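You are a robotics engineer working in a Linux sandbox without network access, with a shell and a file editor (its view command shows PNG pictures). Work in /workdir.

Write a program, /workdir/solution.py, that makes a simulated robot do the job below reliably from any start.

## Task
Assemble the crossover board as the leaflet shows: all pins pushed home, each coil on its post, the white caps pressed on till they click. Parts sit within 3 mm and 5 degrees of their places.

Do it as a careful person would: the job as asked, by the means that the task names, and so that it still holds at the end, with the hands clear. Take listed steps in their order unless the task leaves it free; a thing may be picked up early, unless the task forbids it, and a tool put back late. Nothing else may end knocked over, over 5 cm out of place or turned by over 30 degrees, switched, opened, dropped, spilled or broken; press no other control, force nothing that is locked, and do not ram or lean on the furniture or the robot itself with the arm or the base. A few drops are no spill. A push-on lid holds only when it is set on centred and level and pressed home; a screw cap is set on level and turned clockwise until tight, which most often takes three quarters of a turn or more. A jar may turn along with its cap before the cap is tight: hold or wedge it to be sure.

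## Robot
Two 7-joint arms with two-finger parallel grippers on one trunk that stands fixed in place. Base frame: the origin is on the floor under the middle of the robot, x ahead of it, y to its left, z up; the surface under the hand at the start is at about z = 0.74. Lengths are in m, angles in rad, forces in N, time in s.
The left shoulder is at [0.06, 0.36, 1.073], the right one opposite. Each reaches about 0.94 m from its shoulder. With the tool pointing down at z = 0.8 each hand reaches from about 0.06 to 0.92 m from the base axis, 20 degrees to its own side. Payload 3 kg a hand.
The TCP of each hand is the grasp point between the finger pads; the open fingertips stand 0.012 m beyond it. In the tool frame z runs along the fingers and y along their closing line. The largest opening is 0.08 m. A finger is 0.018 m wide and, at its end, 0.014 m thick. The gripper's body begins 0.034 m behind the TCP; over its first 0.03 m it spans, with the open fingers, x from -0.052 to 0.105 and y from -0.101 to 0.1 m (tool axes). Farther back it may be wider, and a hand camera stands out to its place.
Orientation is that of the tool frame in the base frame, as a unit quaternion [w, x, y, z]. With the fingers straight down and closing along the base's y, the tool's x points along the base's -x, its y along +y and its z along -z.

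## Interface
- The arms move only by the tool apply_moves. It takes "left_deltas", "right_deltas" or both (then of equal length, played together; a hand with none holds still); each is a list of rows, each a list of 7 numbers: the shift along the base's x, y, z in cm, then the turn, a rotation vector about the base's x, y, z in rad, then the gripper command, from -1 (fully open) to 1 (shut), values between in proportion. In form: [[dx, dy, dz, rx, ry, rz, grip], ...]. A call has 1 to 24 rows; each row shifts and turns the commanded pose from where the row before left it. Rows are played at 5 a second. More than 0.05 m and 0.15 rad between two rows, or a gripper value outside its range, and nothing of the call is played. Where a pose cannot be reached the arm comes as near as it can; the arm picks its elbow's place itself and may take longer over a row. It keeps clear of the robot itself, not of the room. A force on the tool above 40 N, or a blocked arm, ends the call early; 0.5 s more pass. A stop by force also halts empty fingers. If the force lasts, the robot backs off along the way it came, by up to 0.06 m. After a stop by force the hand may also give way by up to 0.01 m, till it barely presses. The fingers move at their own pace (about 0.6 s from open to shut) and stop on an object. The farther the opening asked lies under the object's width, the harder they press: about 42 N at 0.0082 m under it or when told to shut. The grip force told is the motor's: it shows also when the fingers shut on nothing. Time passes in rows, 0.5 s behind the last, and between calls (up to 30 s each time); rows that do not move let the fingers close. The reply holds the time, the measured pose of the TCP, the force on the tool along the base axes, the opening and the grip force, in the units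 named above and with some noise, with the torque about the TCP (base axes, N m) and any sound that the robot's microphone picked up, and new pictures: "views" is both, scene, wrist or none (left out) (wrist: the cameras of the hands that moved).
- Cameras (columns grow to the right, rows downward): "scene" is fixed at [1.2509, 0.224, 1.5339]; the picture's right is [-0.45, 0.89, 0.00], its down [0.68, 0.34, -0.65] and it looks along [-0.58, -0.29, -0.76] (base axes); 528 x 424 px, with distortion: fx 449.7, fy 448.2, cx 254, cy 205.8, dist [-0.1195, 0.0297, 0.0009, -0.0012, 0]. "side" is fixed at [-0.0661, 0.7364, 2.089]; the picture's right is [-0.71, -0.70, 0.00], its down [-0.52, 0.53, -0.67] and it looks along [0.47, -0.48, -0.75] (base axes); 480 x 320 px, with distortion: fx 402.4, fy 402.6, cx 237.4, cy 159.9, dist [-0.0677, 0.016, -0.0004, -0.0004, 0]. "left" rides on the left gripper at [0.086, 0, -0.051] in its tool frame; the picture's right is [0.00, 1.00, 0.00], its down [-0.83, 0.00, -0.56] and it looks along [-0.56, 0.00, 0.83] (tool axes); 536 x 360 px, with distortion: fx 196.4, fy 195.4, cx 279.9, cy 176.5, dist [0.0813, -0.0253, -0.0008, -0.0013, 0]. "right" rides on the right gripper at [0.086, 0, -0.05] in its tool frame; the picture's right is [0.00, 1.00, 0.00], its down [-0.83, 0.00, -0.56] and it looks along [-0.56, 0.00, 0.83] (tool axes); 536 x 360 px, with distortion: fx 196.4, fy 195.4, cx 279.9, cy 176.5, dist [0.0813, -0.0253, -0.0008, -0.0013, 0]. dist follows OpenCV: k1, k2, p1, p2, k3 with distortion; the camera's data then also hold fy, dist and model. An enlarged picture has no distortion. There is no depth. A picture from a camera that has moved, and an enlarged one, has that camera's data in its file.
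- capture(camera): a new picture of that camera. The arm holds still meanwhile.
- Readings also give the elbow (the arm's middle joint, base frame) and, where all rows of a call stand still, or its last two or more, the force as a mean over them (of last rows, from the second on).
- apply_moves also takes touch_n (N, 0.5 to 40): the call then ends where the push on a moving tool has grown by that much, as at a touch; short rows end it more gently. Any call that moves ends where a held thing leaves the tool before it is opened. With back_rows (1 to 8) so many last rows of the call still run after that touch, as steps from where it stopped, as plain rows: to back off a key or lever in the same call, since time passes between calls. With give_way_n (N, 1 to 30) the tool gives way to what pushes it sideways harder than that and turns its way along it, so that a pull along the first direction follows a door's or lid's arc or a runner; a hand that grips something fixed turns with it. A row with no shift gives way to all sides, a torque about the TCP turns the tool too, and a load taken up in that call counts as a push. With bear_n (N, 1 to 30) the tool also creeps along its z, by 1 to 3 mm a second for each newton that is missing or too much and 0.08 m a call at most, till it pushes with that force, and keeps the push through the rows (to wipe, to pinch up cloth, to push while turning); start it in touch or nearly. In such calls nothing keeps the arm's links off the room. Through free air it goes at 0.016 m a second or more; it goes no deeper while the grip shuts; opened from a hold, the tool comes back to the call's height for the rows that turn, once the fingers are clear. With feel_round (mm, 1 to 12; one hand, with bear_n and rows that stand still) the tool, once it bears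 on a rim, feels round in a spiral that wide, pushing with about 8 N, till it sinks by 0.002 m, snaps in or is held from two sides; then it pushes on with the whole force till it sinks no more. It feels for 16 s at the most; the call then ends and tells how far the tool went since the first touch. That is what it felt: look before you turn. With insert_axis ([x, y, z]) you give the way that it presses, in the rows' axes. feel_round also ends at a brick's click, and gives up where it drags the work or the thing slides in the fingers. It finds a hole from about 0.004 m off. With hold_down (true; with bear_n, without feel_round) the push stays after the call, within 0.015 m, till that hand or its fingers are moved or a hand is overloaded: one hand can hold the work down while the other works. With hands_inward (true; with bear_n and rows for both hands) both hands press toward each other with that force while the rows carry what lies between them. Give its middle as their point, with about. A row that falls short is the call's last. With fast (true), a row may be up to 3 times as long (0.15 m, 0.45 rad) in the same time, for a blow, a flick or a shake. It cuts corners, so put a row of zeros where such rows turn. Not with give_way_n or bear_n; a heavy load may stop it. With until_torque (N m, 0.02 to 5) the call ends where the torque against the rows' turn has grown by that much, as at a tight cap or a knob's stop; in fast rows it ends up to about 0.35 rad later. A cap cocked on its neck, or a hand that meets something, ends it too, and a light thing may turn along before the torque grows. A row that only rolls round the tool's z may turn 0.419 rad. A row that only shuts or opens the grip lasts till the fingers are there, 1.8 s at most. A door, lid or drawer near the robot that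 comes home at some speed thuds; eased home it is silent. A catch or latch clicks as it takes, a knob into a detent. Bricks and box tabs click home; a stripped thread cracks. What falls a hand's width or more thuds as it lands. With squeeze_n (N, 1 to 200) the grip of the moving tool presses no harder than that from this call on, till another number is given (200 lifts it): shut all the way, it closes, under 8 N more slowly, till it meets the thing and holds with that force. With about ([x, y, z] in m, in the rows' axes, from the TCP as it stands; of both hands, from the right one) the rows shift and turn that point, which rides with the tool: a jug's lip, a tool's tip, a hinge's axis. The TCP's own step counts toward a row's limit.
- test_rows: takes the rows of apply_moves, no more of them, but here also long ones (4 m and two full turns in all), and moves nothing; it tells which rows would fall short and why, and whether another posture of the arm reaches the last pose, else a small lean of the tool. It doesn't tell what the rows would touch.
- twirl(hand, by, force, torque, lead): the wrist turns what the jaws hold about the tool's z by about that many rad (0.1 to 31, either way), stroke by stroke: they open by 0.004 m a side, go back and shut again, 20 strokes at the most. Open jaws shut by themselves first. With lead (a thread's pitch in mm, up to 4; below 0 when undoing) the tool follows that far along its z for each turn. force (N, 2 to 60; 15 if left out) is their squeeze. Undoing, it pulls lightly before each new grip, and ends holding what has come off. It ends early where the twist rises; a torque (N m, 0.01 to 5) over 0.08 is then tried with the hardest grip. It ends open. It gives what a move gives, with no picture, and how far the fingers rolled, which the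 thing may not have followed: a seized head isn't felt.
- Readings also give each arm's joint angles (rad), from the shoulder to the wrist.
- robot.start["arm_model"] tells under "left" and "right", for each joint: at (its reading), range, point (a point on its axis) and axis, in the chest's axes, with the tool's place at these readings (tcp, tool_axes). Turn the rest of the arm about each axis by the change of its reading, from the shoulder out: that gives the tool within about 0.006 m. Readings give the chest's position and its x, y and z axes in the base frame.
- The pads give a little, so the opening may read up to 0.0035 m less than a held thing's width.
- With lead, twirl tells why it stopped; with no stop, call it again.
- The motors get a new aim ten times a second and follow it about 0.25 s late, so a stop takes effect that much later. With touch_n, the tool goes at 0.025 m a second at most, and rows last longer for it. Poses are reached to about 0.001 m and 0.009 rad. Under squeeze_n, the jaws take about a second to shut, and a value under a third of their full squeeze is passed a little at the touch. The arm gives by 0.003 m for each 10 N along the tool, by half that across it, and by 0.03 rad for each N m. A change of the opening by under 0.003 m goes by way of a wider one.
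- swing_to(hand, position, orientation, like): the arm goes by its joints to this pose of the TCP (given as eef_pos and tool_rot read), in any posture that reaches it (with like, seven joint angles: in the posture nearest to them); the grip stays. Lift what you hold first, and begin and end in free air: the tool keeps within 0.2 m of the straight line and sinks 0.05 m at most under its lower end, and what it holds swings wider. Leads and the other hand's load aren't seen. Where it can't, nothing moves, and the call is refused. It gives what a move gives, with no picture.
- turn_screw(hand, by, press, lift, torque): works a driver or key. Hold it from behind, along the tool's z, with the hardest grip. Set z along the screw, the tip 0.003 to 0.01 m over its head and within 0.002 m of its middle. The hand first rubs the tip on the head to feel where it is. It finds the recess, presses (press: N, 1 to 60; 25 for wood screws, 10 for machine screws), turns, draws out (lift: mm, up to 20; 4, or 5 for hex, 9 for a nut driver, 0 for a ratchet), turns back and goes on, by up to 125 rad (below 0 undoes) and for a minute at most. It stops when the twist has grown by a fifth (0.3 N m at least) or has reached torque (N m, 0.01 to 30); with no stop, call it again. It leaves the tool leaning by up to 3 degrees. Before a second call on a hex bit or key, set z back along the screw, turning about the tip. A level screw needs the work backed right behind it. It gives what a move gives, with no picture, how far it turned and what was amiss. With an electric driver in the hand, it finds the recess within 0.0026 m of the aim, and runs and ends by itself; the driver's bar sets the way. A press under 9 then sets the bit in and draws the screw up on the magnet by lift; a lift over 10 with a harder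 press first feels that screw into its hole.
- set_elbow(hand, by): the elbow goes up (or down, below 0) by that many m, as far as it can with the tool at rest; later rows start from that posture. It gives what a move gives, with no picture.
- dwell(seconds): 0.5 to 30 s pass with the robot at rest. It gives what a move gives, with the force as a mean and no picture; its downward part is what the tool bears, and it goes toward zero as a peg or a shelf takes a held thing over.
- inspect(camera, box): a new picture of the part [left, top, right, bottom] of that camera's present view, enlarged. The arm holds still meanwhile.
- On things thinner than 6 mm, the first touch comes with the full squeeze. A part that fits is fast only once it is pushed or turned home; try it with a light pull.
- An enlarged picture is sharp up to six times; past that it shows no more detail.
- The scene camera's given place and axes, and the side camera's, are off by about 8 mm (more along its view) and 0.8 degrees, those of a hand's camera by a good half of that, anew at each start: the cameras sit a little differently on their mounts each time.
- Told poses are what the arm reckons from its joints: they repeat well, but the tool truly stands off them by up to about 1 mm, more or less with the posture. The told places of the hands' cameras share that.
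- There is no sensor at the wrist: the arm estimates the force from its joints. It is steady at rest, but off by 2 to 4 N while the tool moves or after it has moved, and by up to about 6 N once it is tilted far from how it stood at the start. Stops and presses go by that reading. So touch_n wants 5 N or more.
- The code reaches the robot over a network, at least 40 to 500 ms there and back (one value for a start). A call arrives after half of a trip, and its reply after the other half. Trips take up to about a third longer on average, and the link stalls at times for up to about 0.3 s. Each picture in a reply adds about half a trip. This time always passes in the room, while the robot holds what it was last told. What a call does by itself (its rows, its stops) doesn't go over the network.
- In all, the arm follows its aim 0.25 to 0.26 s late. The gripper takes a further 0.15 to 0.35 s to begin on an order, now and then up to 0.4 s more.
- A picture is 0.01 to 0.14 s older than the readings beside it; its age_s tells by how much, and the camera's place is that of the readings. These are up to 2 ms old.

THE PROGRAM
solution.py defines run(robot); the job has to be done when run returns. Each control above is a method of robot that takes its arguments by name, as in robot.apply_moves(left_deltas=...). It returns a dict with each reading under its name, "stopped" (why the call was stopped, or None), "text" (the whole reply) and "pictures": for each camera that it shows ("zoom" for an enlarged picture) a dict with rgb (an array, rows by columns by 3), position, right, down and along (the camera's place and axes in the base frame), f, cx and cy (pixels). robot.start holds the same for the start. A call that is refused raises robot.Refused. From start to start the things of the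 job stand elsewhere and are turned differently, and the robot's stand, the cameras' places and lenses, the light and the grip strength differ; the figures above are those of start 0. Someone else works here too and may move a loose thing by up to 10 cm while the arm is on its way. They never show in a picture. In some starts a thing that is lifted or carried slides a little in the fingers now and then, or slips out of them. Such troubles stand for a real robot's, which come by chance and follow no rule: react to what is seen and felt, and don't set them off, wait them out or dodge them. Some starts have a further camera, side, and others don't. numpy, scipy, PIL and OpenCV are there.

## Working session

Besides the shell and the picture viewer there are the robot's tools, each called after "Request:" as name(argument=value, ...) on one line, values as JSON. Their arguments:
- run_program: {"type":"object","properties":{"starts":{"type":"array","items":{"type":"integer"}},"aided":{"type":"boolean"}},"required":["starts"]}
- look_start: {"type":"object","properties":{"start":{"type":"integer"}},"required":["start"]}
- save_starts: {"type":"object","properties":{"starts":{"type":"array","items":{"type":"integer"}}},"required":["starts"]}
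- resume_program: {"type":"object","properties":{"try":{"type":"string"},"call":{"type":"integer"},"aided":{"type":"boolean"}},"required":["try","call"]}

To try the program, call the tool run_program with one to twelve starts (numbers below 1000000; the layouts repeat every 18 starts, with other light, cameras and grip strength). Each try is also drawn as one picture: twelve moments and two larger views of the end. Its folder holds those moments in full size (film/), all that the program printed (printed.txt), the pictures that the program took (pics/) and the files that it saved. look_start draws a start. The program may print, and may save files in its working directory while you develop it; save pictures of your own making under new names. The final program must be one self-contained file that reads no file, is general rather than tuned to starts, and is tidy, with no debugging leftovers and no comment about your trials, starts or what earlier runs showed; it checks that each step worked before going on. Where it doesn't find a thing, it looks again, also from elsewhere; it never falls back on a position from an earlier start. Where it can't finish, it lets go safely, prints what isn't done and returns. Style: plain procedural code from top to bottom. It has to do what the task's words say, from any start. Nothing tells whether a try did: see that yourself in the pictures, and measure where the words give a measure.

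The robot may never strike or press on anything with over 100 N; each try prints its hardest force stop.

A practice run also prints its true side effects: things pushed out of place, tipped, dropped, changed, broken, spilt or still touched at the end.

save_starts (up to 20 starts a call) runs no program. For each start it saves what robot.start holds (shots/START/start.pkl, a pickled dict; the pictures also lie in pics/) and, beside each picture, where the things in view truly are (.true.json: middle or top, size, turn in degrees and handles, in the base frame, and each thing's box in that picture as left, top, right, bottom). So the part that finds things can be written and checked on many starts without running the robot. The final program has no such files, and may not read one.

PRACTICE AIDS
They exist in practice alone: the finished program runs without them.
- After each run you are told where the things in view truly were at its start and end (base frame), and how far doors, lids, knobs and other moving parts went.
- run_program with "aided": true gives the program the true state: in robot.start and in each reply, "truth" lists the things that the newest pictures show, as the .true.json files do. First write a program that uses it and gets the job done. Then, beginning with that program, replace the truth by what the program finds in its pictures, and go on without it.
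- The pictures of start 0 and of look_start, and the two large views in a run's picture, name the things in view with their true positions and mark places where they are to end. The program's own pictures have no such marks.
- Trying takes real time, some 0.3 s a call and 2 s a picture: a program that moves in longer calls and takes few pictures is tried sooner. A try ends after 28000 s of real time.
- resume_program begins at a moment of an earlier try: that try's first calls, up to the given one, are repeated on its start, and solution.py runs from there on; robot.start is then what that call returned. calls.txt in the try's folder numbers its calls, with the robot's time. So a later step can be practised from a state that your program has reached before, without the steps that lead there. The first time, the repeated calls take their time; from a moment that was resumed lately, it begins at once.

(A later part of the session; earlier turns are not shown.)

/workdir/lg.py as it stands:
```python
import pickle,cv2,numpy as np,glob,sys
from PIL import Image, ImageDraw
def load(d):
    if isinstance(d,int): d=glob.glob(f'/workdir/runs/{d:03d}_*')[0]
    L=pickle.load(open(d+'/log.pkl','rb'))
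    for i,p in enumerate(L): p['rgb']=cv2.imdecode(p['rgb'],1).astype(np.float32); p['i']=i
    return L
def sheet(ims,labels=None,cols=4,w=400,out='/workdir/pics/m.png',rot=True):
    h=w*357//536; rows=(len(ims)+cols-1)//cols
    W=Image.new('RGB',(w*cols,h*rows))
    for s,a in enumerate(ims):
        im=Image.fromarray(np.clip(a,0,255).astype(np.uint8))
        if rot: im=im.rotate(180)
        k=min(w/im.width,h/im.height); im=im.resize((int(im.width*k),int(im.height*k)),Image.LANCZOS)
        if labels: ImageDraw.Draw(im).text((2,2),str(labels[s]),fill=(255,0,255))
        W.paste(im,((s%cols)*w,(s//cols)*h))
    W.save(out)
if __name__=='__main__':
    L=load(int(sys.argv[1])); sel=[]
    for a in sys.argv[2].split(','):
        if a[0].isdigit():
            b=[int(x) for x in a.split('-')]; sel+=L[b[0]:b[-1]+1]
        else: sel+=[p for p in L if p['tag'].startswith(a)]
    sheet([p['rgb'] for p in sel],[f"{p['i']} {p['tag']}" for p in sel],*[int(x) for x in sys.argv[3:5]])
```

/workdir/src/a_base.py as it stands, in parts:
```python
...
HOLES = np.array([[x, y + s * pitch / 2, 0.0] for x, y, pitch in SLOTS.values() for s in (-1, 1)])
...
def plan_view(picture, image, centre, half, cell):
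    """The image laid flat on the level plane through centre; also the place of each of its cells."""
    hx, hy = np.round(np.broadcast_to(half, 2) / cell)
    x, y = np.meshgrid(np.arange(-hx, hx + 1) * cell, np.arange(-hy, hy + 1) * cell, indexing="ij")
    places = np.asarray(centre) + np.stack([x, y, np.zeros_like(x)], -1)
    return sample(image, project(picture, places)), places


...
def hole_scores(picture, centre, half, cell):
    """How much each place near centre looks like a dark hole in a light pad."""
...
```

```bash
cd /workdir && cat src/b_aided.py; python3 - <<'E'
import lg
L=lg.load('runs/008_start5')
print([(p['i'],p['tag'],p['rgb'].shape[:2], round(p['f'])) for p in L])
print(L[8]['truth'])
E
```

```text
KINDS = {"white resistor": (0.040, 0.011, 0.016), "green resistor": (0.040, 0.011, 0.016), "yellow capacitor": (0.031, 0.015, 0.025),
         "red capacitor": (0.042, 0.022, 0.032), "blue capacitor": (0.022, 0.022, 0.034), "orange connector": (0.040, 0.015, 0.018),
         "large coil": (0.056, 0.056, 0.022), "medium coil": (0.045, 0.045, 0.022), "small coil": (0.034, 0.034, 0.022), "coil cap": (0.02, 0.02, 0.013)}
STEPS = [("R1", "white resistor"), ("R2", "green resistor"), ("R3", "white resistor"), ("C2", "yellow capacitor"), ("C4", "yellow capacitor"),
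         ("J1", "orange connector"), ("C3", "blue capacitor"), ("C1", "red capacitor")]
CLEAR = 0.825

def things(p, name):
    t = p["truth"]
    t = t["things"] if isinstance(t, dict) else t
    return [x for x in t or [] if x["name"] == name]

def truth_pose(t):
    return frame([*t["centre"][:2], t["foot_top_z"][1] - KINDS[t["name"]][2]], turn("z", np.radians(t["yaw"] + 180)))

def overview(hand):
    c = np.array([0.73, 0.27 * SIDE[hand], TABLE])
    state[hand]["opening"] = OPEN
    travel(hand, viewpoint(c, hand_axes(0, -0.2), 0.32), 0.9, within=0.01)
    return look(hand, around(c, 0.2), "overview")

def show(hand, name, tag):
    p = look(hand, apply(tool(hand), around([0, 0, -0.018], (max(KINDS[name][0] / 2, 0.02) + 0.002, 0.02), 0.043)), tag + " " + name)
    ts = things(p, name)
    if ts:
        t = min(ts, key=lambda t: np.linalg.norm(t["centre"] - tool(hand)[:3, 3]))
        debug(tag, name, np.round((t["centre"] - tool(hand)[:3, 3]) * 1000, 1), t["yaw"], t["tilt"], "gap", state[hand]["gap"])
    else:
        debug(tag, name, "not seen", state[hand]["gap"])

def grasp(hand, name, part, yaw, lean):
    for roll in np.radians(np.arange(0, 20)):
        g = frame(part[:3, 3] + UP * (0.015 + 0.009 * np.sin(lean) + 0.012 * np.sin(roll)), hand_axes(yaw, lean, -roll))
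        if reaches(hand, g): break
    debug("grasp", name, "lean", np.degrees(lean).round(), "roll", np.degrees(roll).round())
    state[hand]["opening"] = KINDS[name][1] + 0.014
    above = frame(g[:3, 3] - 0.045 * g[:3, 2], g[:3, :3])
    travel(hand, above, CLEAR)
    p = look(hand, around(part[:3, 3], KINDS[name][0] / 2 + 0.012, KINDS[name][2]), "near " + name)
    t = min(things(p, name), key=lambda t: np.linalg.norm(t["centre"] - part[:3, 3]))
    d = truth_pose(t)[:3, 3] - part[:3, 3]
    if np.linalg.norm(d) > 0.004:
        debug("MOVED", name, d)
        return grasp(hand, name, truth_pose(t), yaw if "coil" in name else heading(truth_pose(t)), lean)
    arrive(hand, g, step=0.015)
    show(hand, name, "pre")
    set_fingers(hand, 0)
    show(hand, name, "grip")
    held = np.linalg.inv(frame(tool(hand)[:3, 3], hand_axes(yaw, lean))) @ frame(part[:3, 3], turn("z", yaw))
    held[1, 3] = 0
    move(hand, frame(g[:3, 3] - 0.012 * g[:3, 2], g[:3, :3]), above, step=0.01)
    return held

def press(hand, name, goal, depth):
    arrive(hand, raised(goal, depth + 0.003), step=0.015)
    show(hand, name, "low")
    z0 = tool(hand)[2, 3]
    r = shift(hand, -UP * (depth + 0.003 + 0.010), 0.0015, rest=2)
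    debug("pressed", name, r["heard"], "dz", round((tool(hand)[2, 3] - goal[2, 3]) * 1000, 1), state[hand]["force"], r["stopped"])
    if name == "coil cap" and not r["heard"]:
        r = shift(hand, -UP * 0.006, 0.0015, rest=2)
        debug("pressed", name, r["heard"], "dz", round((tool(hand)[2, 3] - goal[2, 3]) * 1000, 1), state[hand]["force"], r["stopped"])
        shift(hand, UP * 0.006, 0.003)
    shift(hand, UP * max(0, tool(hand)[2, 3] - (goal[2, 3] - 0.010)), 0.003)
    set_fingers(hand, KINDS[name][1] + 0.010)
    move(hand, at_height(goal, CLEAR), step=0.02)

def lean_for(hand, places):
    for lean in np.radians(np.arange(0, 20)):
        if all(reaches(hand, frame(p + 0.016 * UP, hand_axes(yaw, lean))) for p, yaw in places): break
    return lean

def carry(hand, name, part, place, yaw, depth):
    yaw0 = bearing(hand, part[:3, 3])
    lean = lean_for(hand, [(part[:3, 3], yaw0), (place, yaw)])
    held = grasp(hand, name, part, yaw0, lean)
    goal = frame(place, turn("z", yaw)) @ np.linalg.inv(held)
    travel(hand, at_height(goal, CLEAR), CLEAR)
    show(hand, name, "hover")
    if state[hand]["gap"] < 0.005: debug("LOST"); overview(hand); return
    if depth:
        look(hand, around(place, 0.03, 0.03), "post")
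        if name == "coil cap": return press(hand, name, goal, depth)
        arrive(hand, raised(goal, depth + 0.003), step=0.015)
        show(hand, name, "low")
    else:
        arrive(hand, raised(goal, 0.008), step=0.015)
    r = move(hand, raised(goal, -0.006), step=0.003, touch_n=6)
    debug("set", name, r["heard"], "dz", round((tool(hand)[2, 3] - goal[2, 3]) * 1000, 1), state[hand]["force"], r["stopped"])
    set_fingers(hand, KINDS[name][1] + 0.010)
    move(hand, at_height(goal, CLEAR), step=0.02)

def job():
    park("right")
    board = calibrate("left", find_board("left"))
    park("left")
    board = calibrate("right", board)
    hand = "right"
    p = overview(hand)
    used = []
    for slot, name in STEPS:
        ts = [t for t in things(p, name) if t["centre"][1] < -0.16 and t["centre"] not in used]
        if not ts: debug("missing", name); continue
        t = ts[0]; used.append(t["centre"])
        part = truth_pose(t)
        place = board @ frame([*SLOTS[slot][:2], 0], turn("z", np.pi / 2))
        lean = lean_for(hand, [(place[:3, 3], heading(place))])
        held = grasp(hand, name, part, heading(part), lean)
        goal = place @ np.linalg.inv(held)
        travel(hand, at_height(goal, CLEAR), CLEAR)
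        show(hand, name, "hover")
        if state[hand]["gap"] < 0.005: debug("LOST"); overview(hand); continue
        q = look(hand, around(place[:3, 3], (0.015, 0.035)), "slot " + slot)
        hs = [apply(place, [s * SLOTS[slot][2] / 2, 0, 0]) for s in (-1, 1)]
        px = [find_hole(q, h, 0.003) for h in hs]
        d = [cast(q, x, h[2]) - h for x, h in zip(px, hs) if x is not None]
        debug("holes", slot, np.round(np.array(d) * 1000, 2).tolist())
        if d: goal[:3, 3] += np.mean(d, 0)
        press(hand, name, goal, PIN)
    park("right")
    for kind in ("coil", "cap"):
        for post, hand in (("medium coil", "right"), ("small coil", "left"), ("large coil", "left")):
            name = post if kind == "coil" else "coil cap"
            p = overview("left")
            ts = [t for t in things(p, name) if t["centre"][2] < 0.76]
            if not ts: debug("missing", name); continue
            t = min(ts, key=lambda t: np.linalg.norm(t["centre"] - SHOULDER["right"]))
            part = truth_pose(t)
            if hand == "right":
                if not reaches(hand, frame(part[:3, 3] + 0.016 * UP, DOWN)):
                    spot = np.array([0.595, -0.03, TABLE])
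                    carry("left", name, part, spot, bearing("left", spot), 0)
                    part = frame(spot)
                park("left")
            place = apply(state[hand]["board"], [*POSTS[post], 0 if kind == "coil" else 0.022])
            carry(hand, name, part, place, -0.8 if post == "large coil" else bearing(hand, place), 0.030 if kind == "coil" else 0.008)
            if hand == "right": park(hand)
    travel("left", viewpoint(board[:3, 3], hand_axes(0), 0.22), 0.9, within=0.01)
    look("left", around(board[:3, 3], (0.085, 0.13), 0.035), "end")
    park("left")

def run(robot):
    state.clear()
    state.update(robot=robot, left={}, right={})
    note(robot.start)
    for hand in SIDE:
        state[hand].update(aim=tool(hand)[:3, :3], opening=OPEN, mount=np.zeros(6))
    try:
        job()
    finally:
        debug_save()
[(0, 'findboard', (357, 536), 322), (1, 'cal', (357, 536), 385), (2, 'cal', (357, 536), 368), (3, 'cal', (357, 536), 389), (4, 'cal', (357, 536), 325), (5, 'cal', (357, 536), 264), (6, 'cal', (357, 536), 262), (7, 'overview', (357, 536), 252), (8, 'near small coil', (357, 536), 763), (9, 'pre small coil', (357, 536), 456), (10, 'lift small coil', (357, 536), 456), (11, 'hover small coil', (357, 536), 456), (12, 'target small coil', (357, 536), 643), (13, 'near coil cap', (357, 536), 887), (14, 'near coil cap', (357, 536), 887), (15, 'pre coil cap', (357, 536), 456), (16, 'lift coil cap', (357, 536), 456), (17, 'hover coil cap', (357, 536), 456), (18, 'target coil cap', (357, 536), 546), (19, 'near large coil', (357, 536), 487), (20, 'pre large coil', (357, 536), 403), (21, 'lift large coil', (357, 536), 403), (22, 'hover large coil', (357, 536), 403), (23, 'target large coil', (357, 536), 623), (24, 'near coil cap', (357, 536), 959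), (25, 'pre coil cap', (357, 536), 456), (26, 'lift coil cap', (357, 536), 456), (27, 'hover coil cap', (357, 536), 456), (28, 'target coil cap', (357, 536), 511), (29, 'cal', (357, 536), 377), (30, 'cal', (357, 536), 370), (31, 'cal', (357, 536), 389), (32, 'cal', (357, 536), 335), (33, 'cal', (357, 536), 268), (34, 'cal', (357, 536), 268), (35, 'overview', (357, 536), 260), (36, 'near white resistor', (357, 536), 689), (37, 'pre white resistor', (357, 536), 492), (38, 'lift white resistor', (357, 536), 492), (39, 'hover white resistor', (357, 536), 492), (40, 'target white resistor', (357, 536), 959), (41, 'near green resistor', (357, 536), 689), (42, 'pre green resistor', (357, 536), 492), (43, 'lift green resistor', (357, 536), 492), (44, 'hover green resistor', (357, 536), 492), (45, 'target green resistor', (357, 536), 959), (46, 'near yellow capacitor', (357, 536), 696), (47, 'pre yellow capacitor', (357, 536), 492), (48, 'lift yellow capacitor', (357, 536), 492), (49, 'hover yellow capacitor', (357, 536), 492), (50, 'target yellow capacitor', (357, 536), 959), (51, 'near blue capacitor', (357, 536), 665), (52, 'pre blue capacitor', (357, 536), 492), (53, 'lift blue capacitor', (357, 536), 492), (54, 'hover blue capacitor', (357, 536), 492), (55, 'target blue capacitor', (357, 536), 947), (56, 'stuck blue capacitor', (357, 536), 492), (57, 'again blue capacitor', (357, 536), 492), (58, 'near orange connector', (357, 536), 664), (59, 'pre orange connector', (357, 536), 492), (60, 'lift orange connector', (357, 536), 492), (61, 'hover orange connector', (357, 536), 492), (62, 'target orange connector', (357, 536), 959), (63, 'stuck orange connector', (357, 536), 492), (64, 'again orange connector', (357, 536), 492), (65, 'near red capacitor', (357, 536), 527), (66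, 'pre red capacitor', (357, 536), 485), (67, 'lift red capacitor', (357, 536), 485), (68, 'hover red capacitor', (357, 536), 485), (69, 'target red capacitor', (357, 536), 972), (70, 'stuck red capacitor', (357, 536), 485), (71, 'again red capacitor', (357, 536), 485)]
[{'name': 'large coil', 'centre': [0.823, 0.217, 0.751], 'size': [0.056, 0.056, 0.022], 'yaw': -122.0, 'tilt': 0, 'foot_top_z': [0.74, 0.762]}, {'name': 'small coil', 'centre': [0.771, 0.35, 0.751], 'size': [0.034, 0.034, 0.022], 'yaw': -54.0, 'tilt': 0, 'foot_top_z': [0.74, 0.762]}, {'name': 'medium coil', 'centre': [0.696, 0.201, 0.751], 'size': [0.045, 0.045, 0.022], 'yaw': -79.0, 'tilt': 0, 'foot_top_z': [0.74, 0.762]}, {'name': 'white resistor', 'centre': [0.722, -0.271, 0.76], 'size': [0.04, 0.011, 0.023], 'yaw': -79.0, 'tilt': 0, 'foot_top_z': [0.749, 0.772]}, {'name': 'green resistor', 'centre': [0.786, -0.336, 0.76], 'size': [0.04, 0.011, 0.023], 'yaw': -79.0, 'tilt': 0, 'foot_top_z': [0.749, 0.772]}, {'name': 'white resistor', 'centre': [0.737, -0.345, 0.76], 'size': [0.04, 0.011, 0.023], 'yaw': -79.0, 'tilt': 0, 'foot_top_z': [0.749, 0.772]}, {'name': 'red capacitor', 'centre': [0.869, -0.241, 0.768], 'size': [0.042, 0.022, 0.039], 'yaw': -79.0, 'tilt': 0, 'foot_top_z': [0.749, 0.788]}, {'name': 'yellow capacitor', 'centre': [0.771, -0.261, 0.765], 'size': [0.031, 0.015, 0.032], 'yaw': -79.0, 'tilt': 0, 'foot_top_z': [0.749, 0.781]}, {'name': 'blue capacitor', 'centre': [0.884, -0.316, 0.769], 'size': [0.022, 0.022, 0.041], 'yaw': -79.0, 'tilt': 0, 'foot_top_z': [0.749, 0.79]}, {'name': 'yellow capacitor', 'centre': [0.835, -0.326, 0.765], 'size': [0.031, 0.015, 0.032], 'yaw': -79.0, 'tilt': 0, 'foot_top_z': [0.749, 0.781]}, {'name': 'orange connector', 'centre': [0.82, -0.251, 0.761], 'size':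 [0.04, 0.015, 0.025], 'yaw': -79.0, 'tilt': 0, 'foot_top_z': [0.749, 0.774]}, {'name': 'coil cap', 'centre': [0.591, 0.147, 0.746], 'size': [0.02, 0.02, 0.013], 'yaw': -97.0, 'tilt': 0, 'foot_top_z': [0.74, 0.753]}, {'name': 'coil cap', 'centre': [0.746, 0.287, 0.746], 'size': [0.02, 0.02, 0.013], 'yaw': -117.0, 'tilt': 0, 'foot_top_z': [0.74, 0.753]}, {'name': 'coil cap', 'centre': [0.678, 0.364, 0.746], 'size': [0.02, 0.02, 0.013], 'yaw': -113.0, 'tilt': 0, 'foot_top_z': [0.74, 0.753]}, {'name': 'insulating tape', 'centre': [1.04, 0.465, 0.749], 'size': [0.062, 0.062, 0.019], 'yaw': -90.0, 'tilt': 0, 'foot_top_z': [0.74, 0.759]}, {'name': 'crossover board', 'centre': [0.745, -0.005, 0.764], 'size': [0.26, 0.17, 0.04], 'yaw': -90.0, 'tilt': 0, 'foot_top_z': [0.744, 0.784]}]
```

View /workdir/start0/pics/000_scene.png

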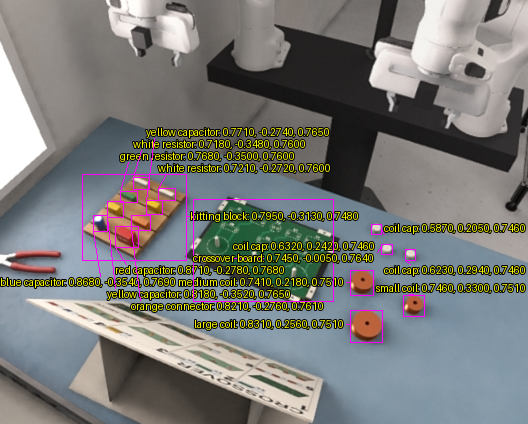

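```bash
cd /workdir && cat > off.py <<'E'
# offline access to the program's functions
import sys, lg, numpy as np, cv2
ns={}
def loadsrc(*files):
    src="\n".join(open(f).read() for f in files)
    exec(compile(src,'sol','exec'),ns)
    ns['state'].update(left={'mount':np.zeros(6)},right={'mount':np.zeros(6)})
    ns['debug']=lambda *a: ns.get('VERB') and print(*a)
    return ns
def use(p, mount=None):
    ns['state'][p['hand']]['mount']=p['mount'] if mount is None else mount
    ns['state'][p['hand']]['board']=p['board']
    ns['state'][p['hand']]['pose']=p['tool']
    ns['state'][p['hand']]['gap']=p['gap']
E
cat > t3.py <<'E'
from off import *
globals().update(loadsrc('src/a_base.py'))
ims=[];lab=[]
for s in (7,13,14,10):
    L=lg.load(f'runs/008_start{s}')
    for p in [p for p in L if p['tag'] in('findboard',)][:2]+[p for p in L if p['tag']=='cal' and p['hand']=='right'][:3]:
        use(p)
        c=np.array([0.73,0,0.7537]); cell=0.0007
        sc,pl=hole_scores(p,c,(0.1,0.14),cell)
        H=HOLES+[0.745,-0.005,0.7533]
        out=[]
        for h in H:
            d=np.linalg.norm(pl[...,:2]-h[:2],axis=-1)
            s2=np.where(d<0.02,sc,0)
            out.append(round(float(s2.max()),2))
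        print(s,p['i'],p['tag'],p['hand'],round(p['f']),out)
        ims+= [plan_view(p,p['rgb'],c,(0.1,0.14),cell)[0], np.dstack([np.clip(sc,0,1)*255]*3)]; lab+=[f"{s} {p['i']}"]*2
lg.sheet(ims[:16],lab,4,400)
E
python3 t3.py
```

```text
7 0 findboard left 323 [0.58, 0.61, 0.6, 0.6, 0.64, 0.57, 0.63, 0.64, 0.59, 0.59, 0.6, 0.6, 0.57, 0.6, 0.8, 0.66]
7 1 findboard left 247 [0.48, 0.56, 0.4, 0.37, 0.61, 0.45, 0.55, 0.57, 0.49, 0.49, 0.47, 0.47, 0.74, 0.55, 0.8, 0.8]
13 0 findboard left 322 [0.61, 0.61, 0.64, 0.61, 0.63, 0.63, 0.72, 0.68, 0.68, 0.72, 0.65, 0.65, 0.62, 0.6, 0.87, 0.67]
13 1 findboard left 247 [0.55, 0.59, 0.47, 0.47, 0.76, 0.51, 0.57, 0.63, 0.53, 0.57, 0.54, 0.54, 0.67, 0.59, 0.82, 0.86]
14 0 findboard left 322 [0.65, 0.61, 0.61, 0.62, 0.63, 0.61, 0.7, 0.7, 0.69, 0.7, 0.65, 0.65, 0.65, 0.65, 0.77, 0.66]
14 1 findboard left 246 [0.53, 0.55, 0.45, 0.48, 0.64, 0.52, 0.59, 0.65, 0.57, 0.57, 0.52, 0.52, 0.61, 0.61, 0.69, 0.79]
10 0 findboard left 322 [0.71, 0.7, 0.71, 0.68, 0.68, 0.73, 0.72, 0.68, 0.76, 0.75, 0.72, 0.72, 0.74, 0.68, 0.91, 0.78]
10 28 cal right 379 [0.75, 0.68, 0.68, 0.74, 0.8, 0.86, 0.88, 0.75, 0.72, 0.88, 0.71, 0.71, 0.88, 0.77, 0.83, 0.88]
10 29 cal right 372 [0.63, 0.6, 0.67, 0.66, 0.67, 0.66, 0.64, 0.65, 0.71, 0.71, 0.75, 0.75, 0.69, 0.64, 0.71, 0.69]
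10 30 cal right 386 [0.72, 0.76, 0.71, 0.71, 0.77, 0.77, 0.7, 0.65, 0.68, 0.7, 0.76, 0.76, 0.78, 0.78, 0.65, 0.74]
```

View /workdir/pics/m.png

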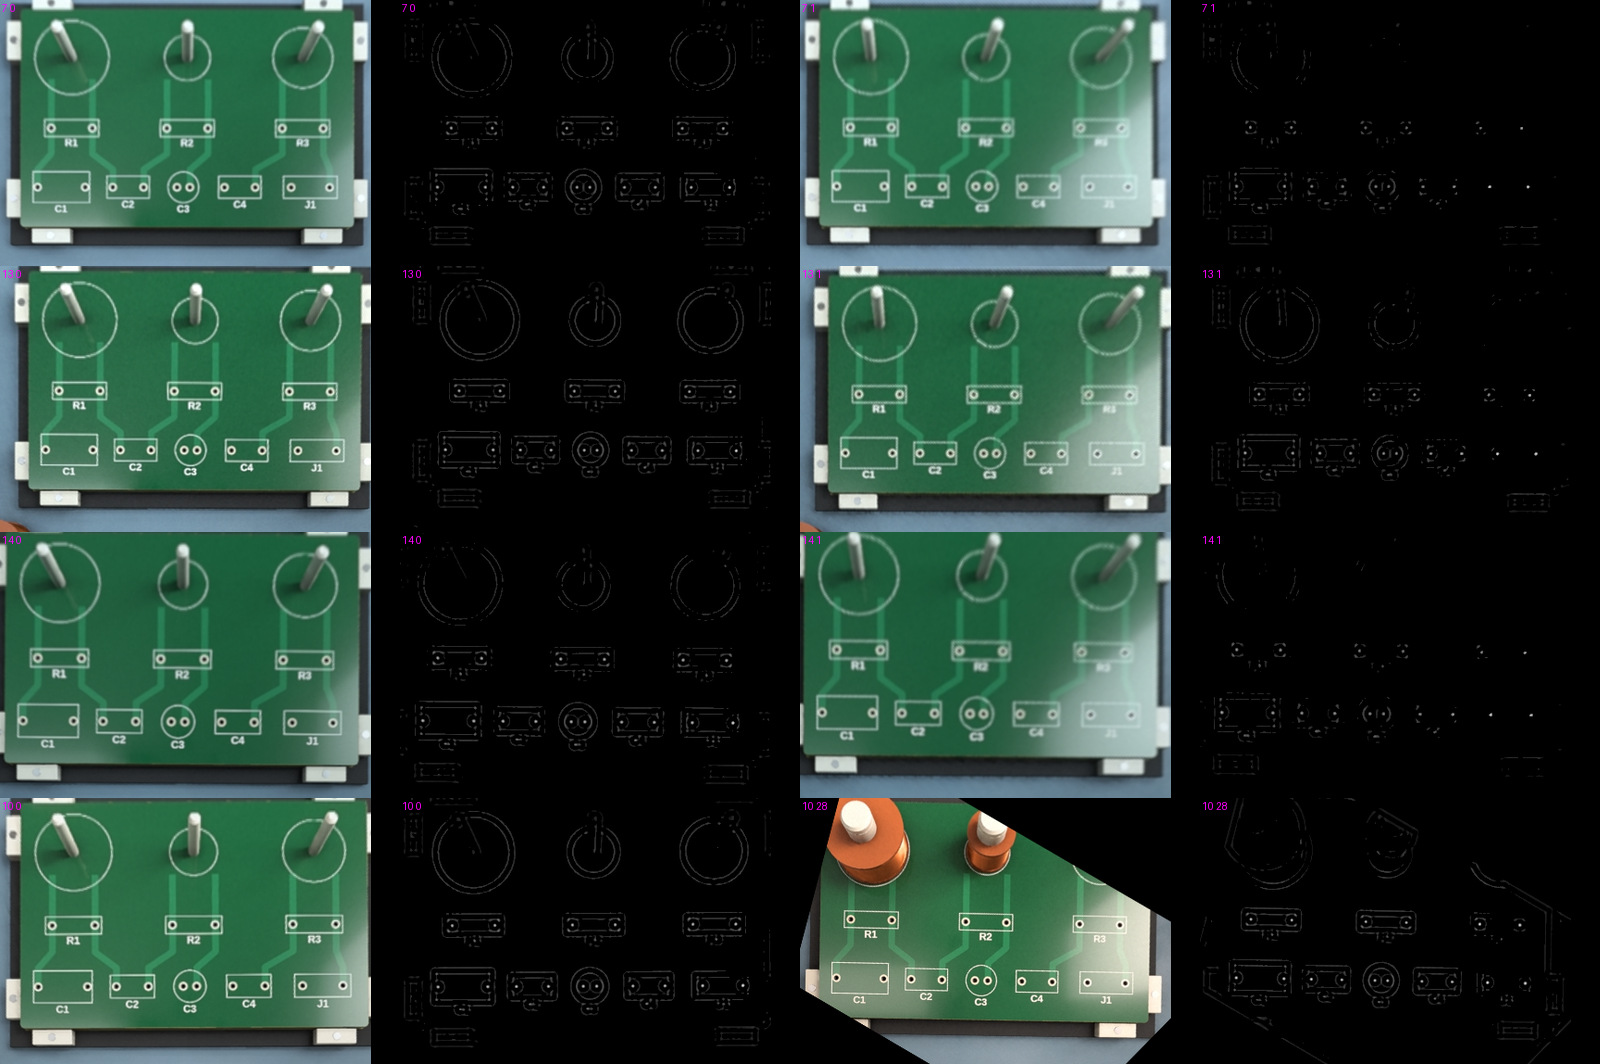

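```bash
cd /workdir && python3 - <<'E'
import lg
ims=[];lab=[]
for s in (5,6,9,12):
    L=lg.load(f'runs/008_start{s}')
    for n in ('near white','near orange','near blue','near coil cap','near large'):
        p=[p for p in L if p['tag'].startswith(n)][-1]
        ims.append(p['rgb']);lab.append(f"{s} {p['i']} {p['tag']}")
lg.sheet(ims,lab,5,380)
E
```

```text
(no output)
```

View /workdir/pics/m.png

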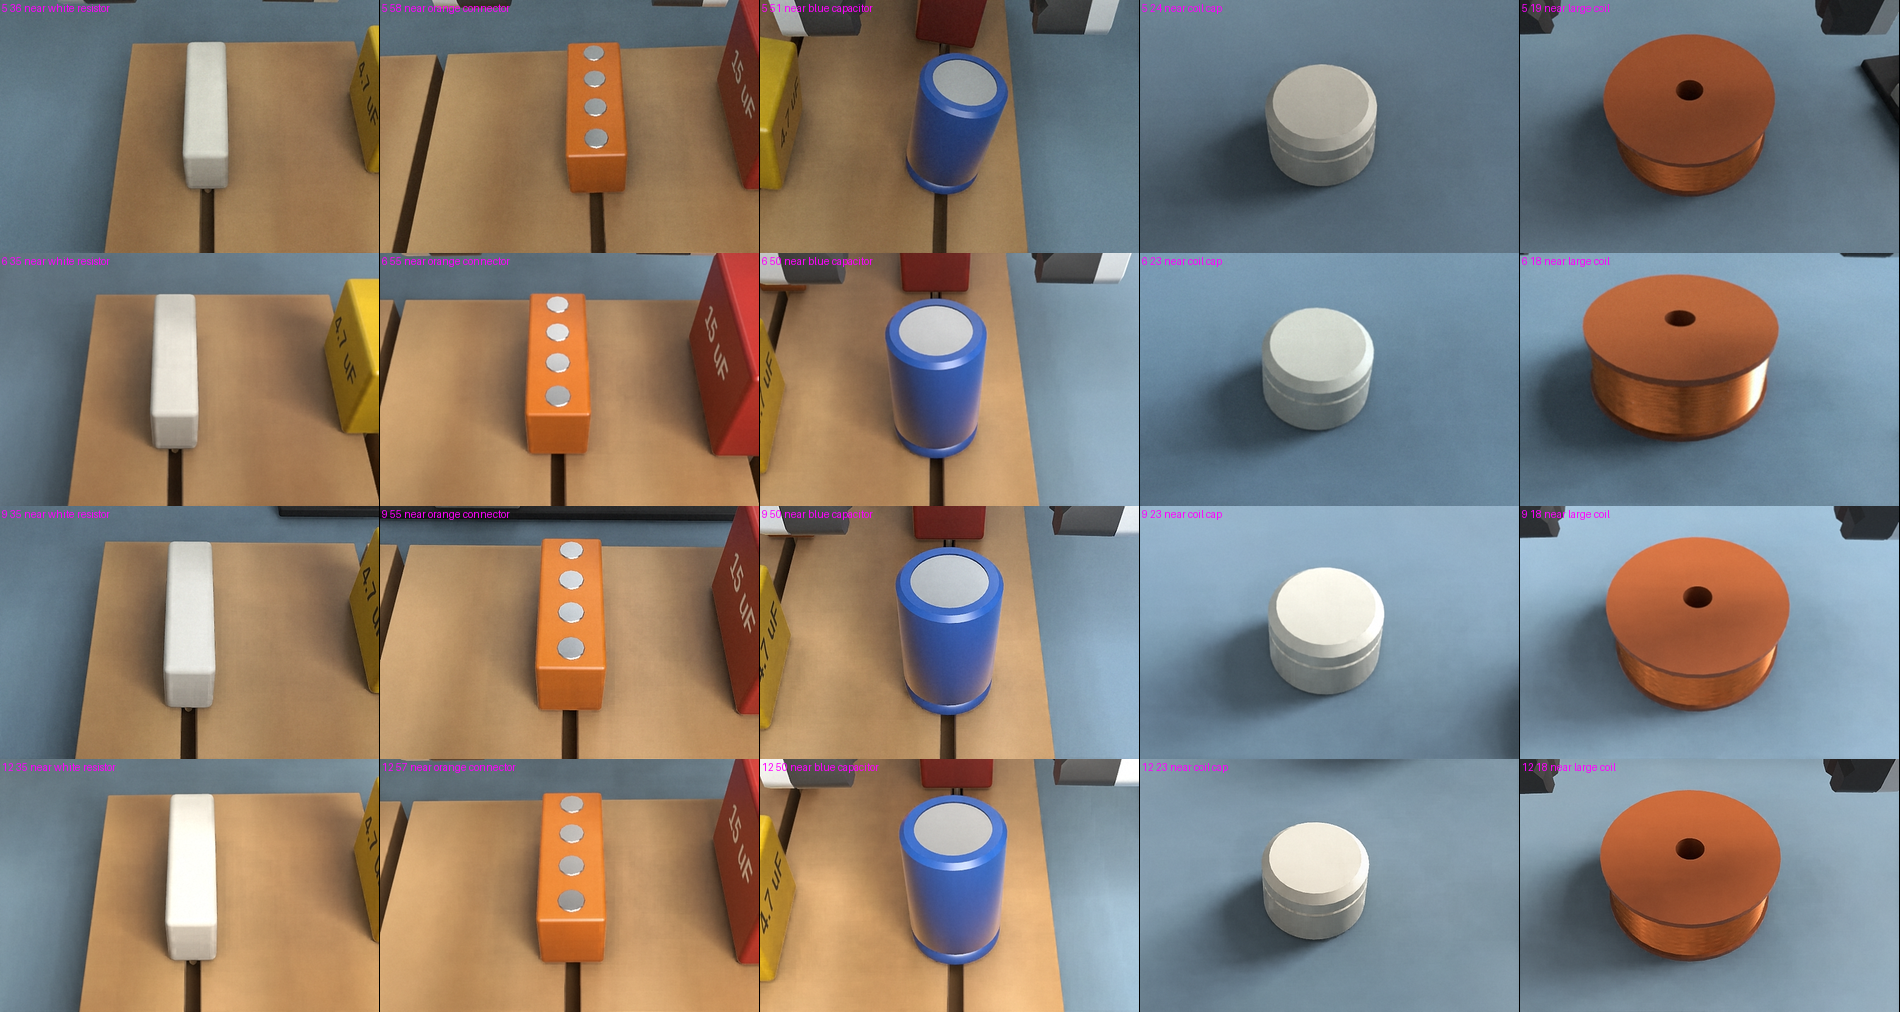

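```bash
cd /workdir && python3 - <<'E'
import lg
ims=[];lab=[]
for s in (9,12):
    L=lg.load(f'runs/008_start{s}')
    for n in ('hover white','hover green','hover yellow','hover orange','hover blue','hover red','hover coil cap','hover large','hover small','target large'):
        p=[p for p in L if p['tag'].startswith(n)][-1]
        ims.append(p['rgb']);lab.append(f"{s} {p['i']} {p['tag']}")
lg.sheet(ims,lab,5,380)
ims=[];lab=[]
for s in (5,6,8,9,11,12):
    L=lg.load(f'runs/008_start{s}')
    for p in [p for p in L if p['tag']=='overview'][:2]:
        ims.append(p['rgb']);lab.append(f"{s} {p['i']} {p['tag']}")
lg.sheet(ims,lab,4,470,out='pics/m2.png')
E
```

```text
(no output)
```

View /workdir/pics/m.png

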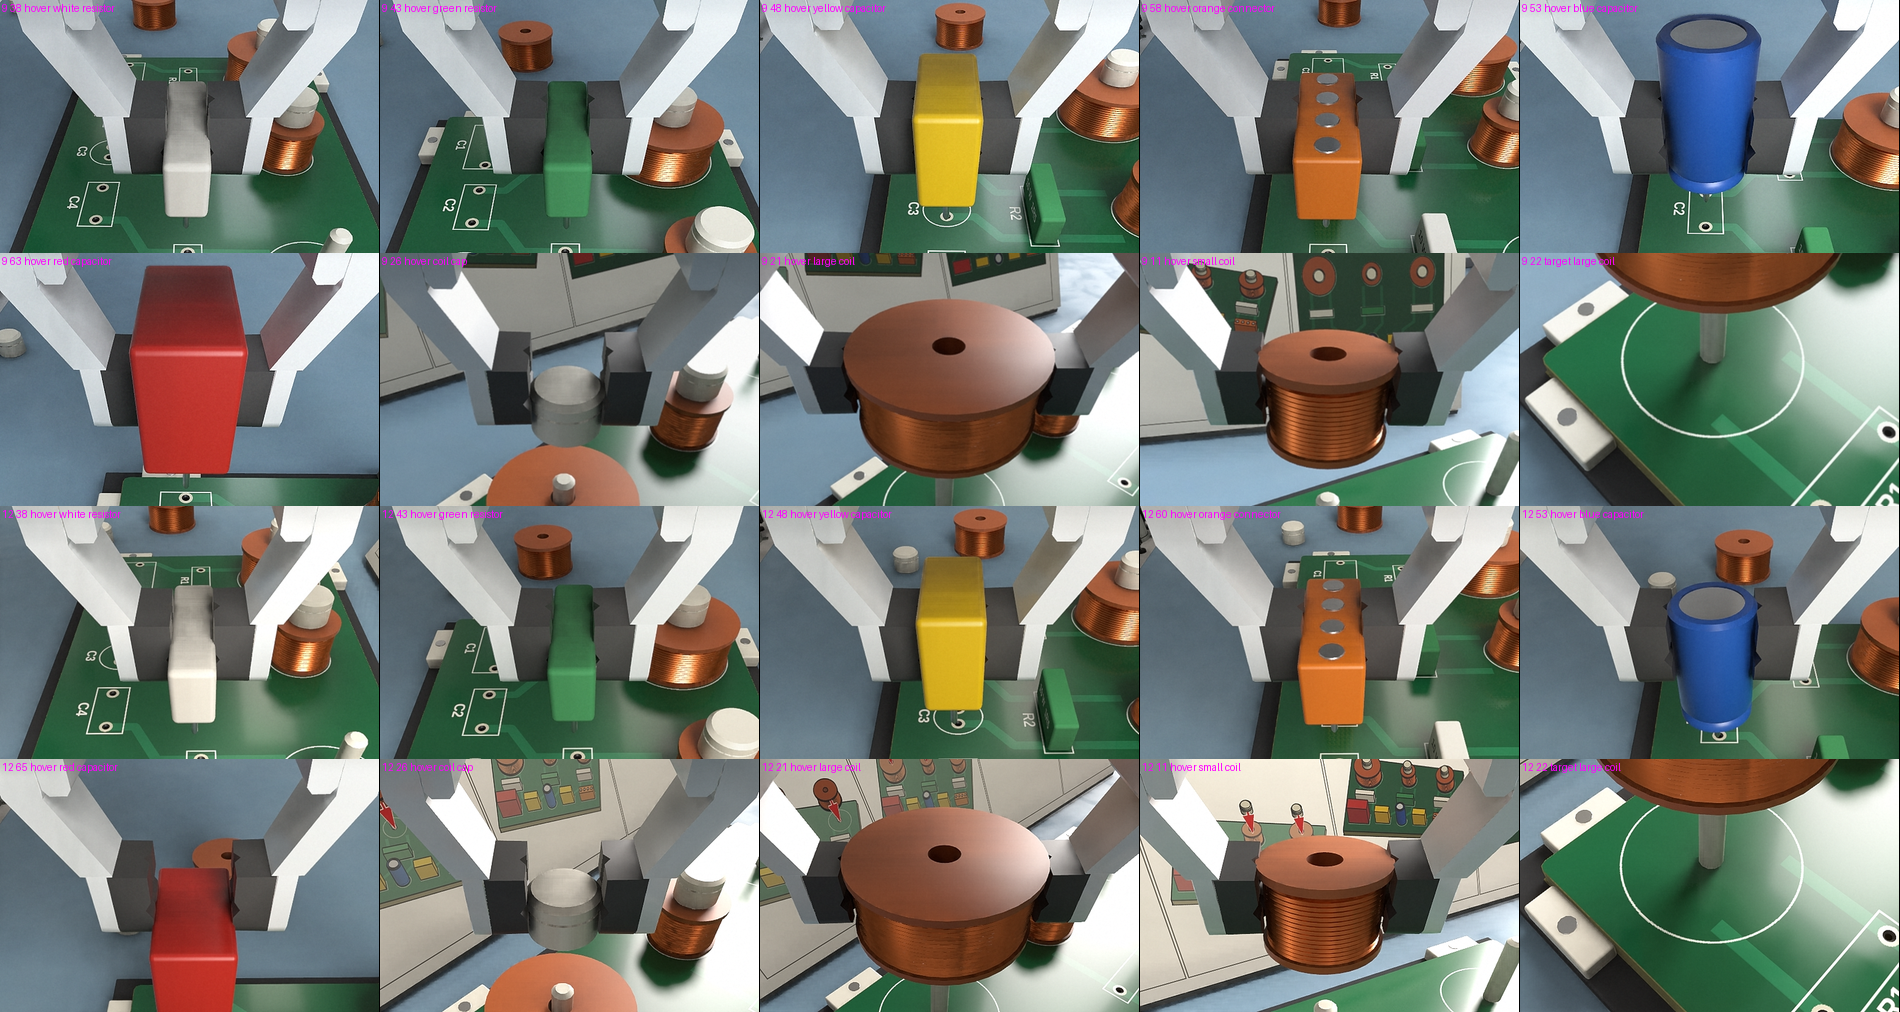

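View /workdir/pics/m2.png

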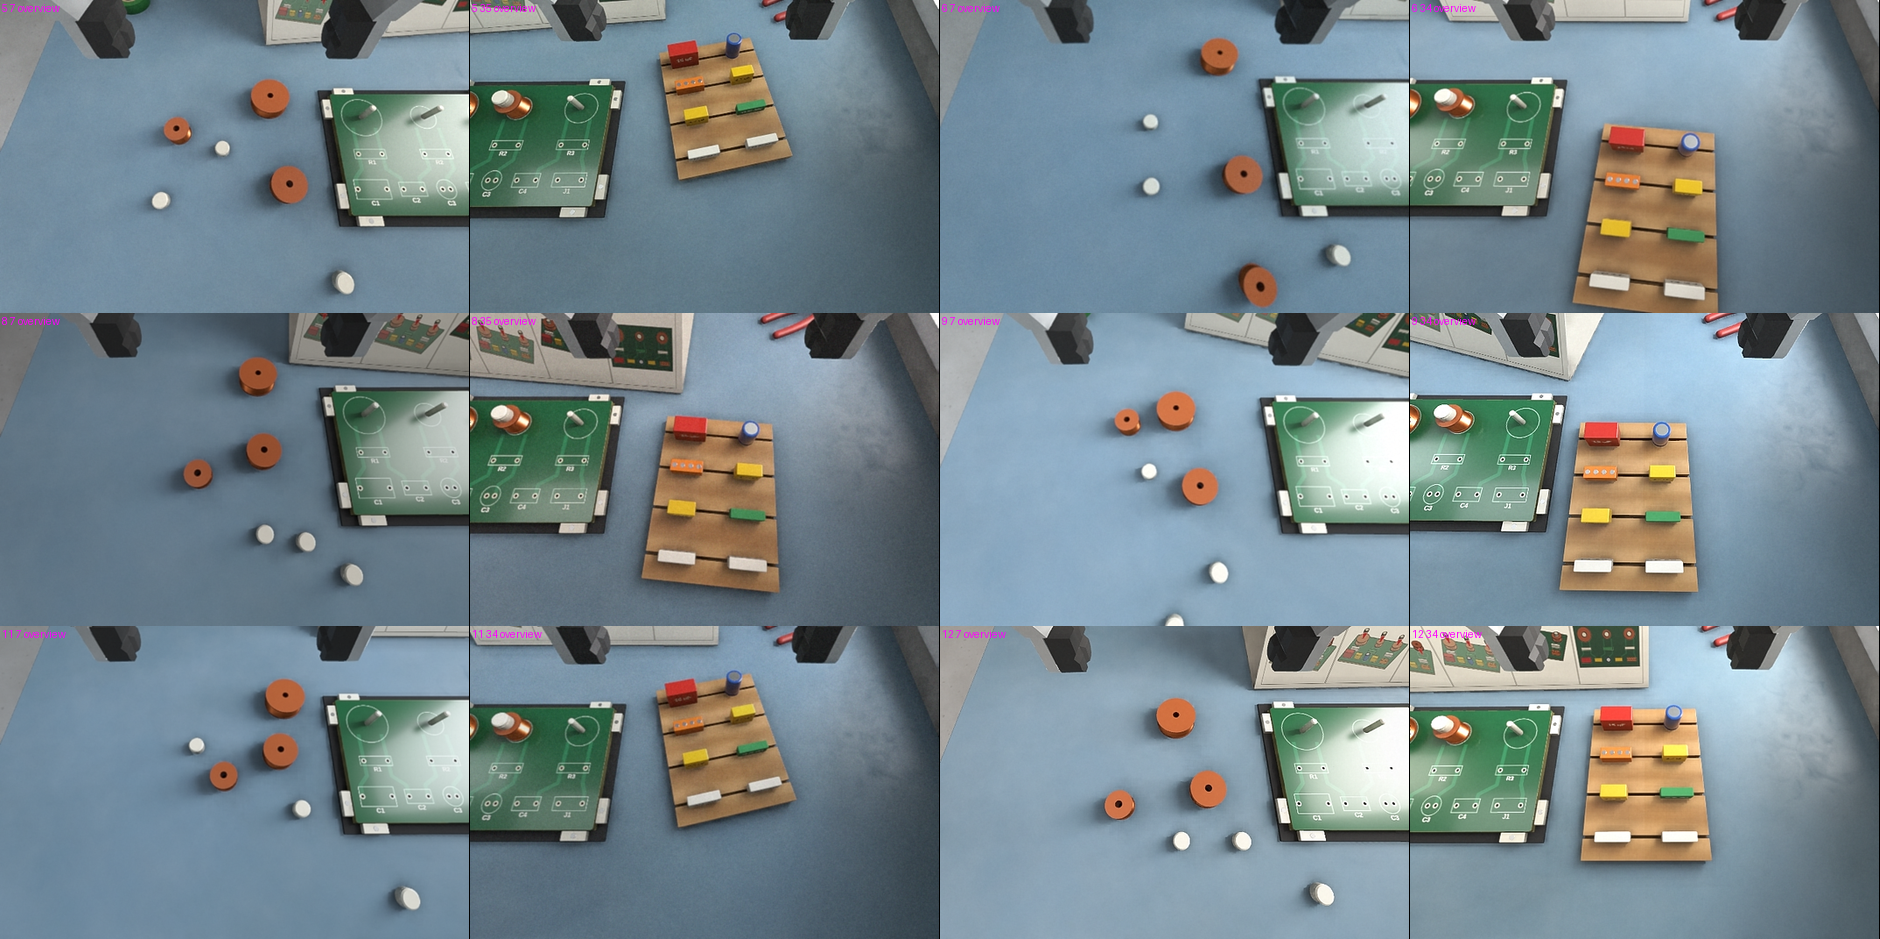

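```bash
cd /workdir && grep -v '^   \.' runs/008_start12/trace.txt | cut -c1-170 | sed -n 1,70p; grep -n -A14 'pre blue' runs/008_start12/trace.txt | sed -n 1,26p | cut -c1-200
```

```text
[15] cal left [16, 16, 16, 16, 14, 14] [  3.01   1.98  -1.8   -2.71  14.51  -3.1  745.02  -3.25 752.85   6.39] rms 0.18
[17] grasp small coil lean 9.0 roll 0.0
[24] pre small coil [ 0.4  0.7 -6.1] -79.0 0 gap 0.0479
[27] lift small coil [ 1.1 -0.3 -5.7] -78.0 0 gap 0.0325
[29] hover small coil [ 0.8 -0.5 -5.9] -103.0 0 gap 0.0325
[32] touch small coil  left -0.0 [ 0.4 -0.9  0.8]
[34] grasp coil cap lean 8.0 roll 0.0
[41] pre coil cap [  0.5  -0.7 -10.4] -86.0 0 gap 0.0336
[44] lift coil cap [ 0.5 -0.4 -9.9] -86.0 0 gap 0.0189
[46] hover coil cap [  0.8  -0.4 -10.8] -85.0 3 gap 0.0189
[49] touch coil cap  left 3.0 [ 0.9 -1.9  2.4]
[50] pressed coil cap heard: snap dz 1.7 [-7.4  0.9 17.6] None
[53] grasp large coil lean 0.0 roll 0.0
[57] pre large coil [ 0.2  0.2 -4.2] -125.0 0 gap 0.07
[60] lift large coil [ 0.  -0.3 -4.2] -125.0 0 gap 0.0556
[62] hover large coil [ 0.   0.2 -3.9] -163.0 0 gap 0.0556
[65] touch large coil  left 4.9 [ 1.1 -1.6 -2.3]
[66] pressed large coil  dz 0.4 [-0.2 -0.7 -1.5] stopped in row 7 (left hand): the force on the tool changed by as much as was asked; the commanded pose now lies on the r
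[68] grasp coil cap lean 0.0 roll 0.0
[75] pre coil cap [-0.1 -0.8 -8.5] -92.0 0 gap 0.0339
[78] lift coil cap [-0.1 -0.2 -8. ] -91.0 0 gap 0.0189
[80] hover coil cap [ 0.1  0.6 -7.2] -127.0 0 gap 0.0189
[83] touch coil cap  left 1.5 [ 0.3 -1.3  0.6]
[84] pressed coil cap heard: snap dz 0.4 [-3.4 -0.2 14.4] None
[100] cal right [16, 16, 16, 16, 15, 14] [-2.2500e+00  7.9000e-01  4.3000e-01 -8.3900e+00  6.7100e+00  6.8400e+00
  7.4427e+02 -4.2400e+00  7.5345e+02 -1.2800e+00] rms 0.16
[102] grasp white resistor lean 0.0 roll 0.0
[106] pre white resistor [  0.1  -0.1 -11.1] -90.0 0 gap 0.0255
[109] lift white resistor [ -0.9   0.  -10.6] -90.0 0 gap 0.0101
[111] hover white resistor [ -0.2  -0.6 -10.1] -90.0 0 gap 0.0101
[114] touch white resistor  left 4.4 [-0.4  0.6  0.9]
[115] felt white resistor heard: snap left [ 0.1  0.1 -0.7] [-2.   1.1  1.6]
[117] grasp green resistor lean 0.0 roll 0.0
[121] pre green resistor [  0.    0.2 -11. ] -90.0 0 gap 0.0252
[124] lift green resistor [  0.2   0.5 -10.4] -90.0 1 gap 0.0101
[126] hover green resistor [ 0.2 -0.2 -9.8] -90.0 1 gap 0.0101
[130] touch green resistor  left 6.4 [ 0.6  1.  -1.3]
[131] felt green resistor heard: snap left [0.2 0.2 1.9] [-1.6 -0.9  1.4]
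[133] grasp yellow capacitor lean 0.0 roll 0.0
[137] pre yellow capacitor [ 0.2 -0.2 -5.7] -90.0 0 gap 0.029
[140] lift yellow capacitor [ 0.   0.2 -5.6] -90.0 0 gap 0.0143
[142] hover yellow capacitor [-1.  -0.4 -5.3] -90.0 0 gap 0.0143
[145] touch yellow capacitor  left 3.8 [-0.8  0.1 -0.9]
[146] pressed yellow capacitor heard: snap dz -0.7 [-7.7 -1.3 14. ] None
[149] grasp blue capacitor lean 0.0 roll 0.0
[153] pre blue capacitor [ 0.3  0.1 -1.8] -90.0 0 gap 0.0353
[156] lift blue capacitor [ -0.5   0.4 -14.1] -90.0 1 gap 0.0213
[158] hover blue capacitor [ -0.1  -0.1 -14.3] -89.0 1 gap 0.0213
[164] touch blue capacitor  left 12.3 [-0.2  3.1  2.2]
[165] felt blue capacitor  left [-0.2 -1.  12.5] [-1.6  2.5  2.2]
[166] stuck blue capacitor [ -0.6   0.2 -13.7] -90.0 1 gap 0.0213
[166] STUCK blue capacitor
[168] again blue capacitor [  0.1   0.3 -14.2] -90.0 0 gap 0.0213
[170] grasp orange connector lean 0.0 roll 0.0
[174] pre orange connector [ -0.1   0.2 -10.2] -90.0 0 gap 0.0287
[177] lift orange connector [ 0.1  0.9 -9.8] -90.0 0 gap 0.0143
[179] hover orange connector [-0.6  0.4 -9.8] -90.0 0 gap 0.0143
[185] touch orange connector  left 4.8 [-0.2 -0.7  0.4]
[186] felt orange connector heard: snap left [ 0.3 -0.3 -0.3] [-1.3 -0.9  2. ]
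[188] grasp red capacitor lean 0.0 roll 0.0
[195] pre red capacitor [ 0.2 -0.4 -3.2] -90.0 0 gap 0.0364
[198] lift red capacitor [ 0.2 -0.3 -3. ] -90.0 0 gap 0.0213
[200] hover red capacitor [ -0.5  -1.7 -26.8] -89.0 1 gap 0.0206
[204] touch red capacitor  left 23.5 [-1.9 -0.2  1.4]
[205] felt red capacitor  left [ 0.5 -0.9 23.9] [-1.   0.9 -0.1]
[206] stuck red capacitor [ -0.4  -0.3 -26.4] -90.0 1 gap 0.0206
[206] STUCK red capacitor
[208] again red capacitor [ -1.6  -0.5 -27.2] -90.0 2 gap 0.0206
198:   . 153 w=354 picture 51 pre blue capacitor
199:[153] pre blue capacitor [ 0.3  0.1 -1.8] -90.0 0 gap 0.0353
200-   . 154 t=266.2 w=359 r [0.8037, -0.3121, 0.7708] F=[-0.7, 0.6, 0.3] gap=0.0213 
201-   . 155 t=268.6 w=361 r [0.8045, -0.3124, 0.8161] F=[-0.8, 0.9, 0.1] gap=0.0213 
202-   . 156 w=363 picture 52 lift blue capacitor
203-[156] lift blue capacitor [ -0.5   0.4 -14.1] -90.0 1 gap 0.0213
204-   . 157 t=272.6 w=368 r [0.6901, -0.0019, 0.8253] F=[-0.9, 0.2, -0.4] gap=0.0213 
205-   . 158 w=370 picture 53 hover blue capacitor
206-[158] hover blue capacitor [ -0.1  -0.1 -14.3] -89.0 1 gap 0.0213
207-   . 159 w=372 picture 54 target blue capacitor
208-   . 160 t=276.1 w=375 r [0.6906, -0.0016, 0.7812] F=[-3.2, 1.4, 7.8] gap=0.0213 heard: snap
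209-   . 161 t=277.2 w=377 r [0.6907, -0.0016, 0.7807] F=[-4.2, 0.4, 10.6] gap=0.0213 
210-   . 162 t=278.4 w=380 r [0.6908, -0.0014, 0.7806] F=[-4.9, 1.8, 12.7] gap=0.0213 
211-   . 163 t=279.5 w=382 r [0.6909, -0.0014, 0.7806] F=[-6.6, 0.7, 16.5] gap=0.0213 
212-   . 164 t=281.0 w=385 r [0.691, -0.0014, 0.7805] F=[-0.2, 3.1, 2.2] gap=0.0213 stopped in row 3 (right hand): the force on the tool changed by as much as was asked; the commanded pose now lies on
213-[164] touch blue capacitor  left 12.3 [-0.2  3.1  2.2]
```

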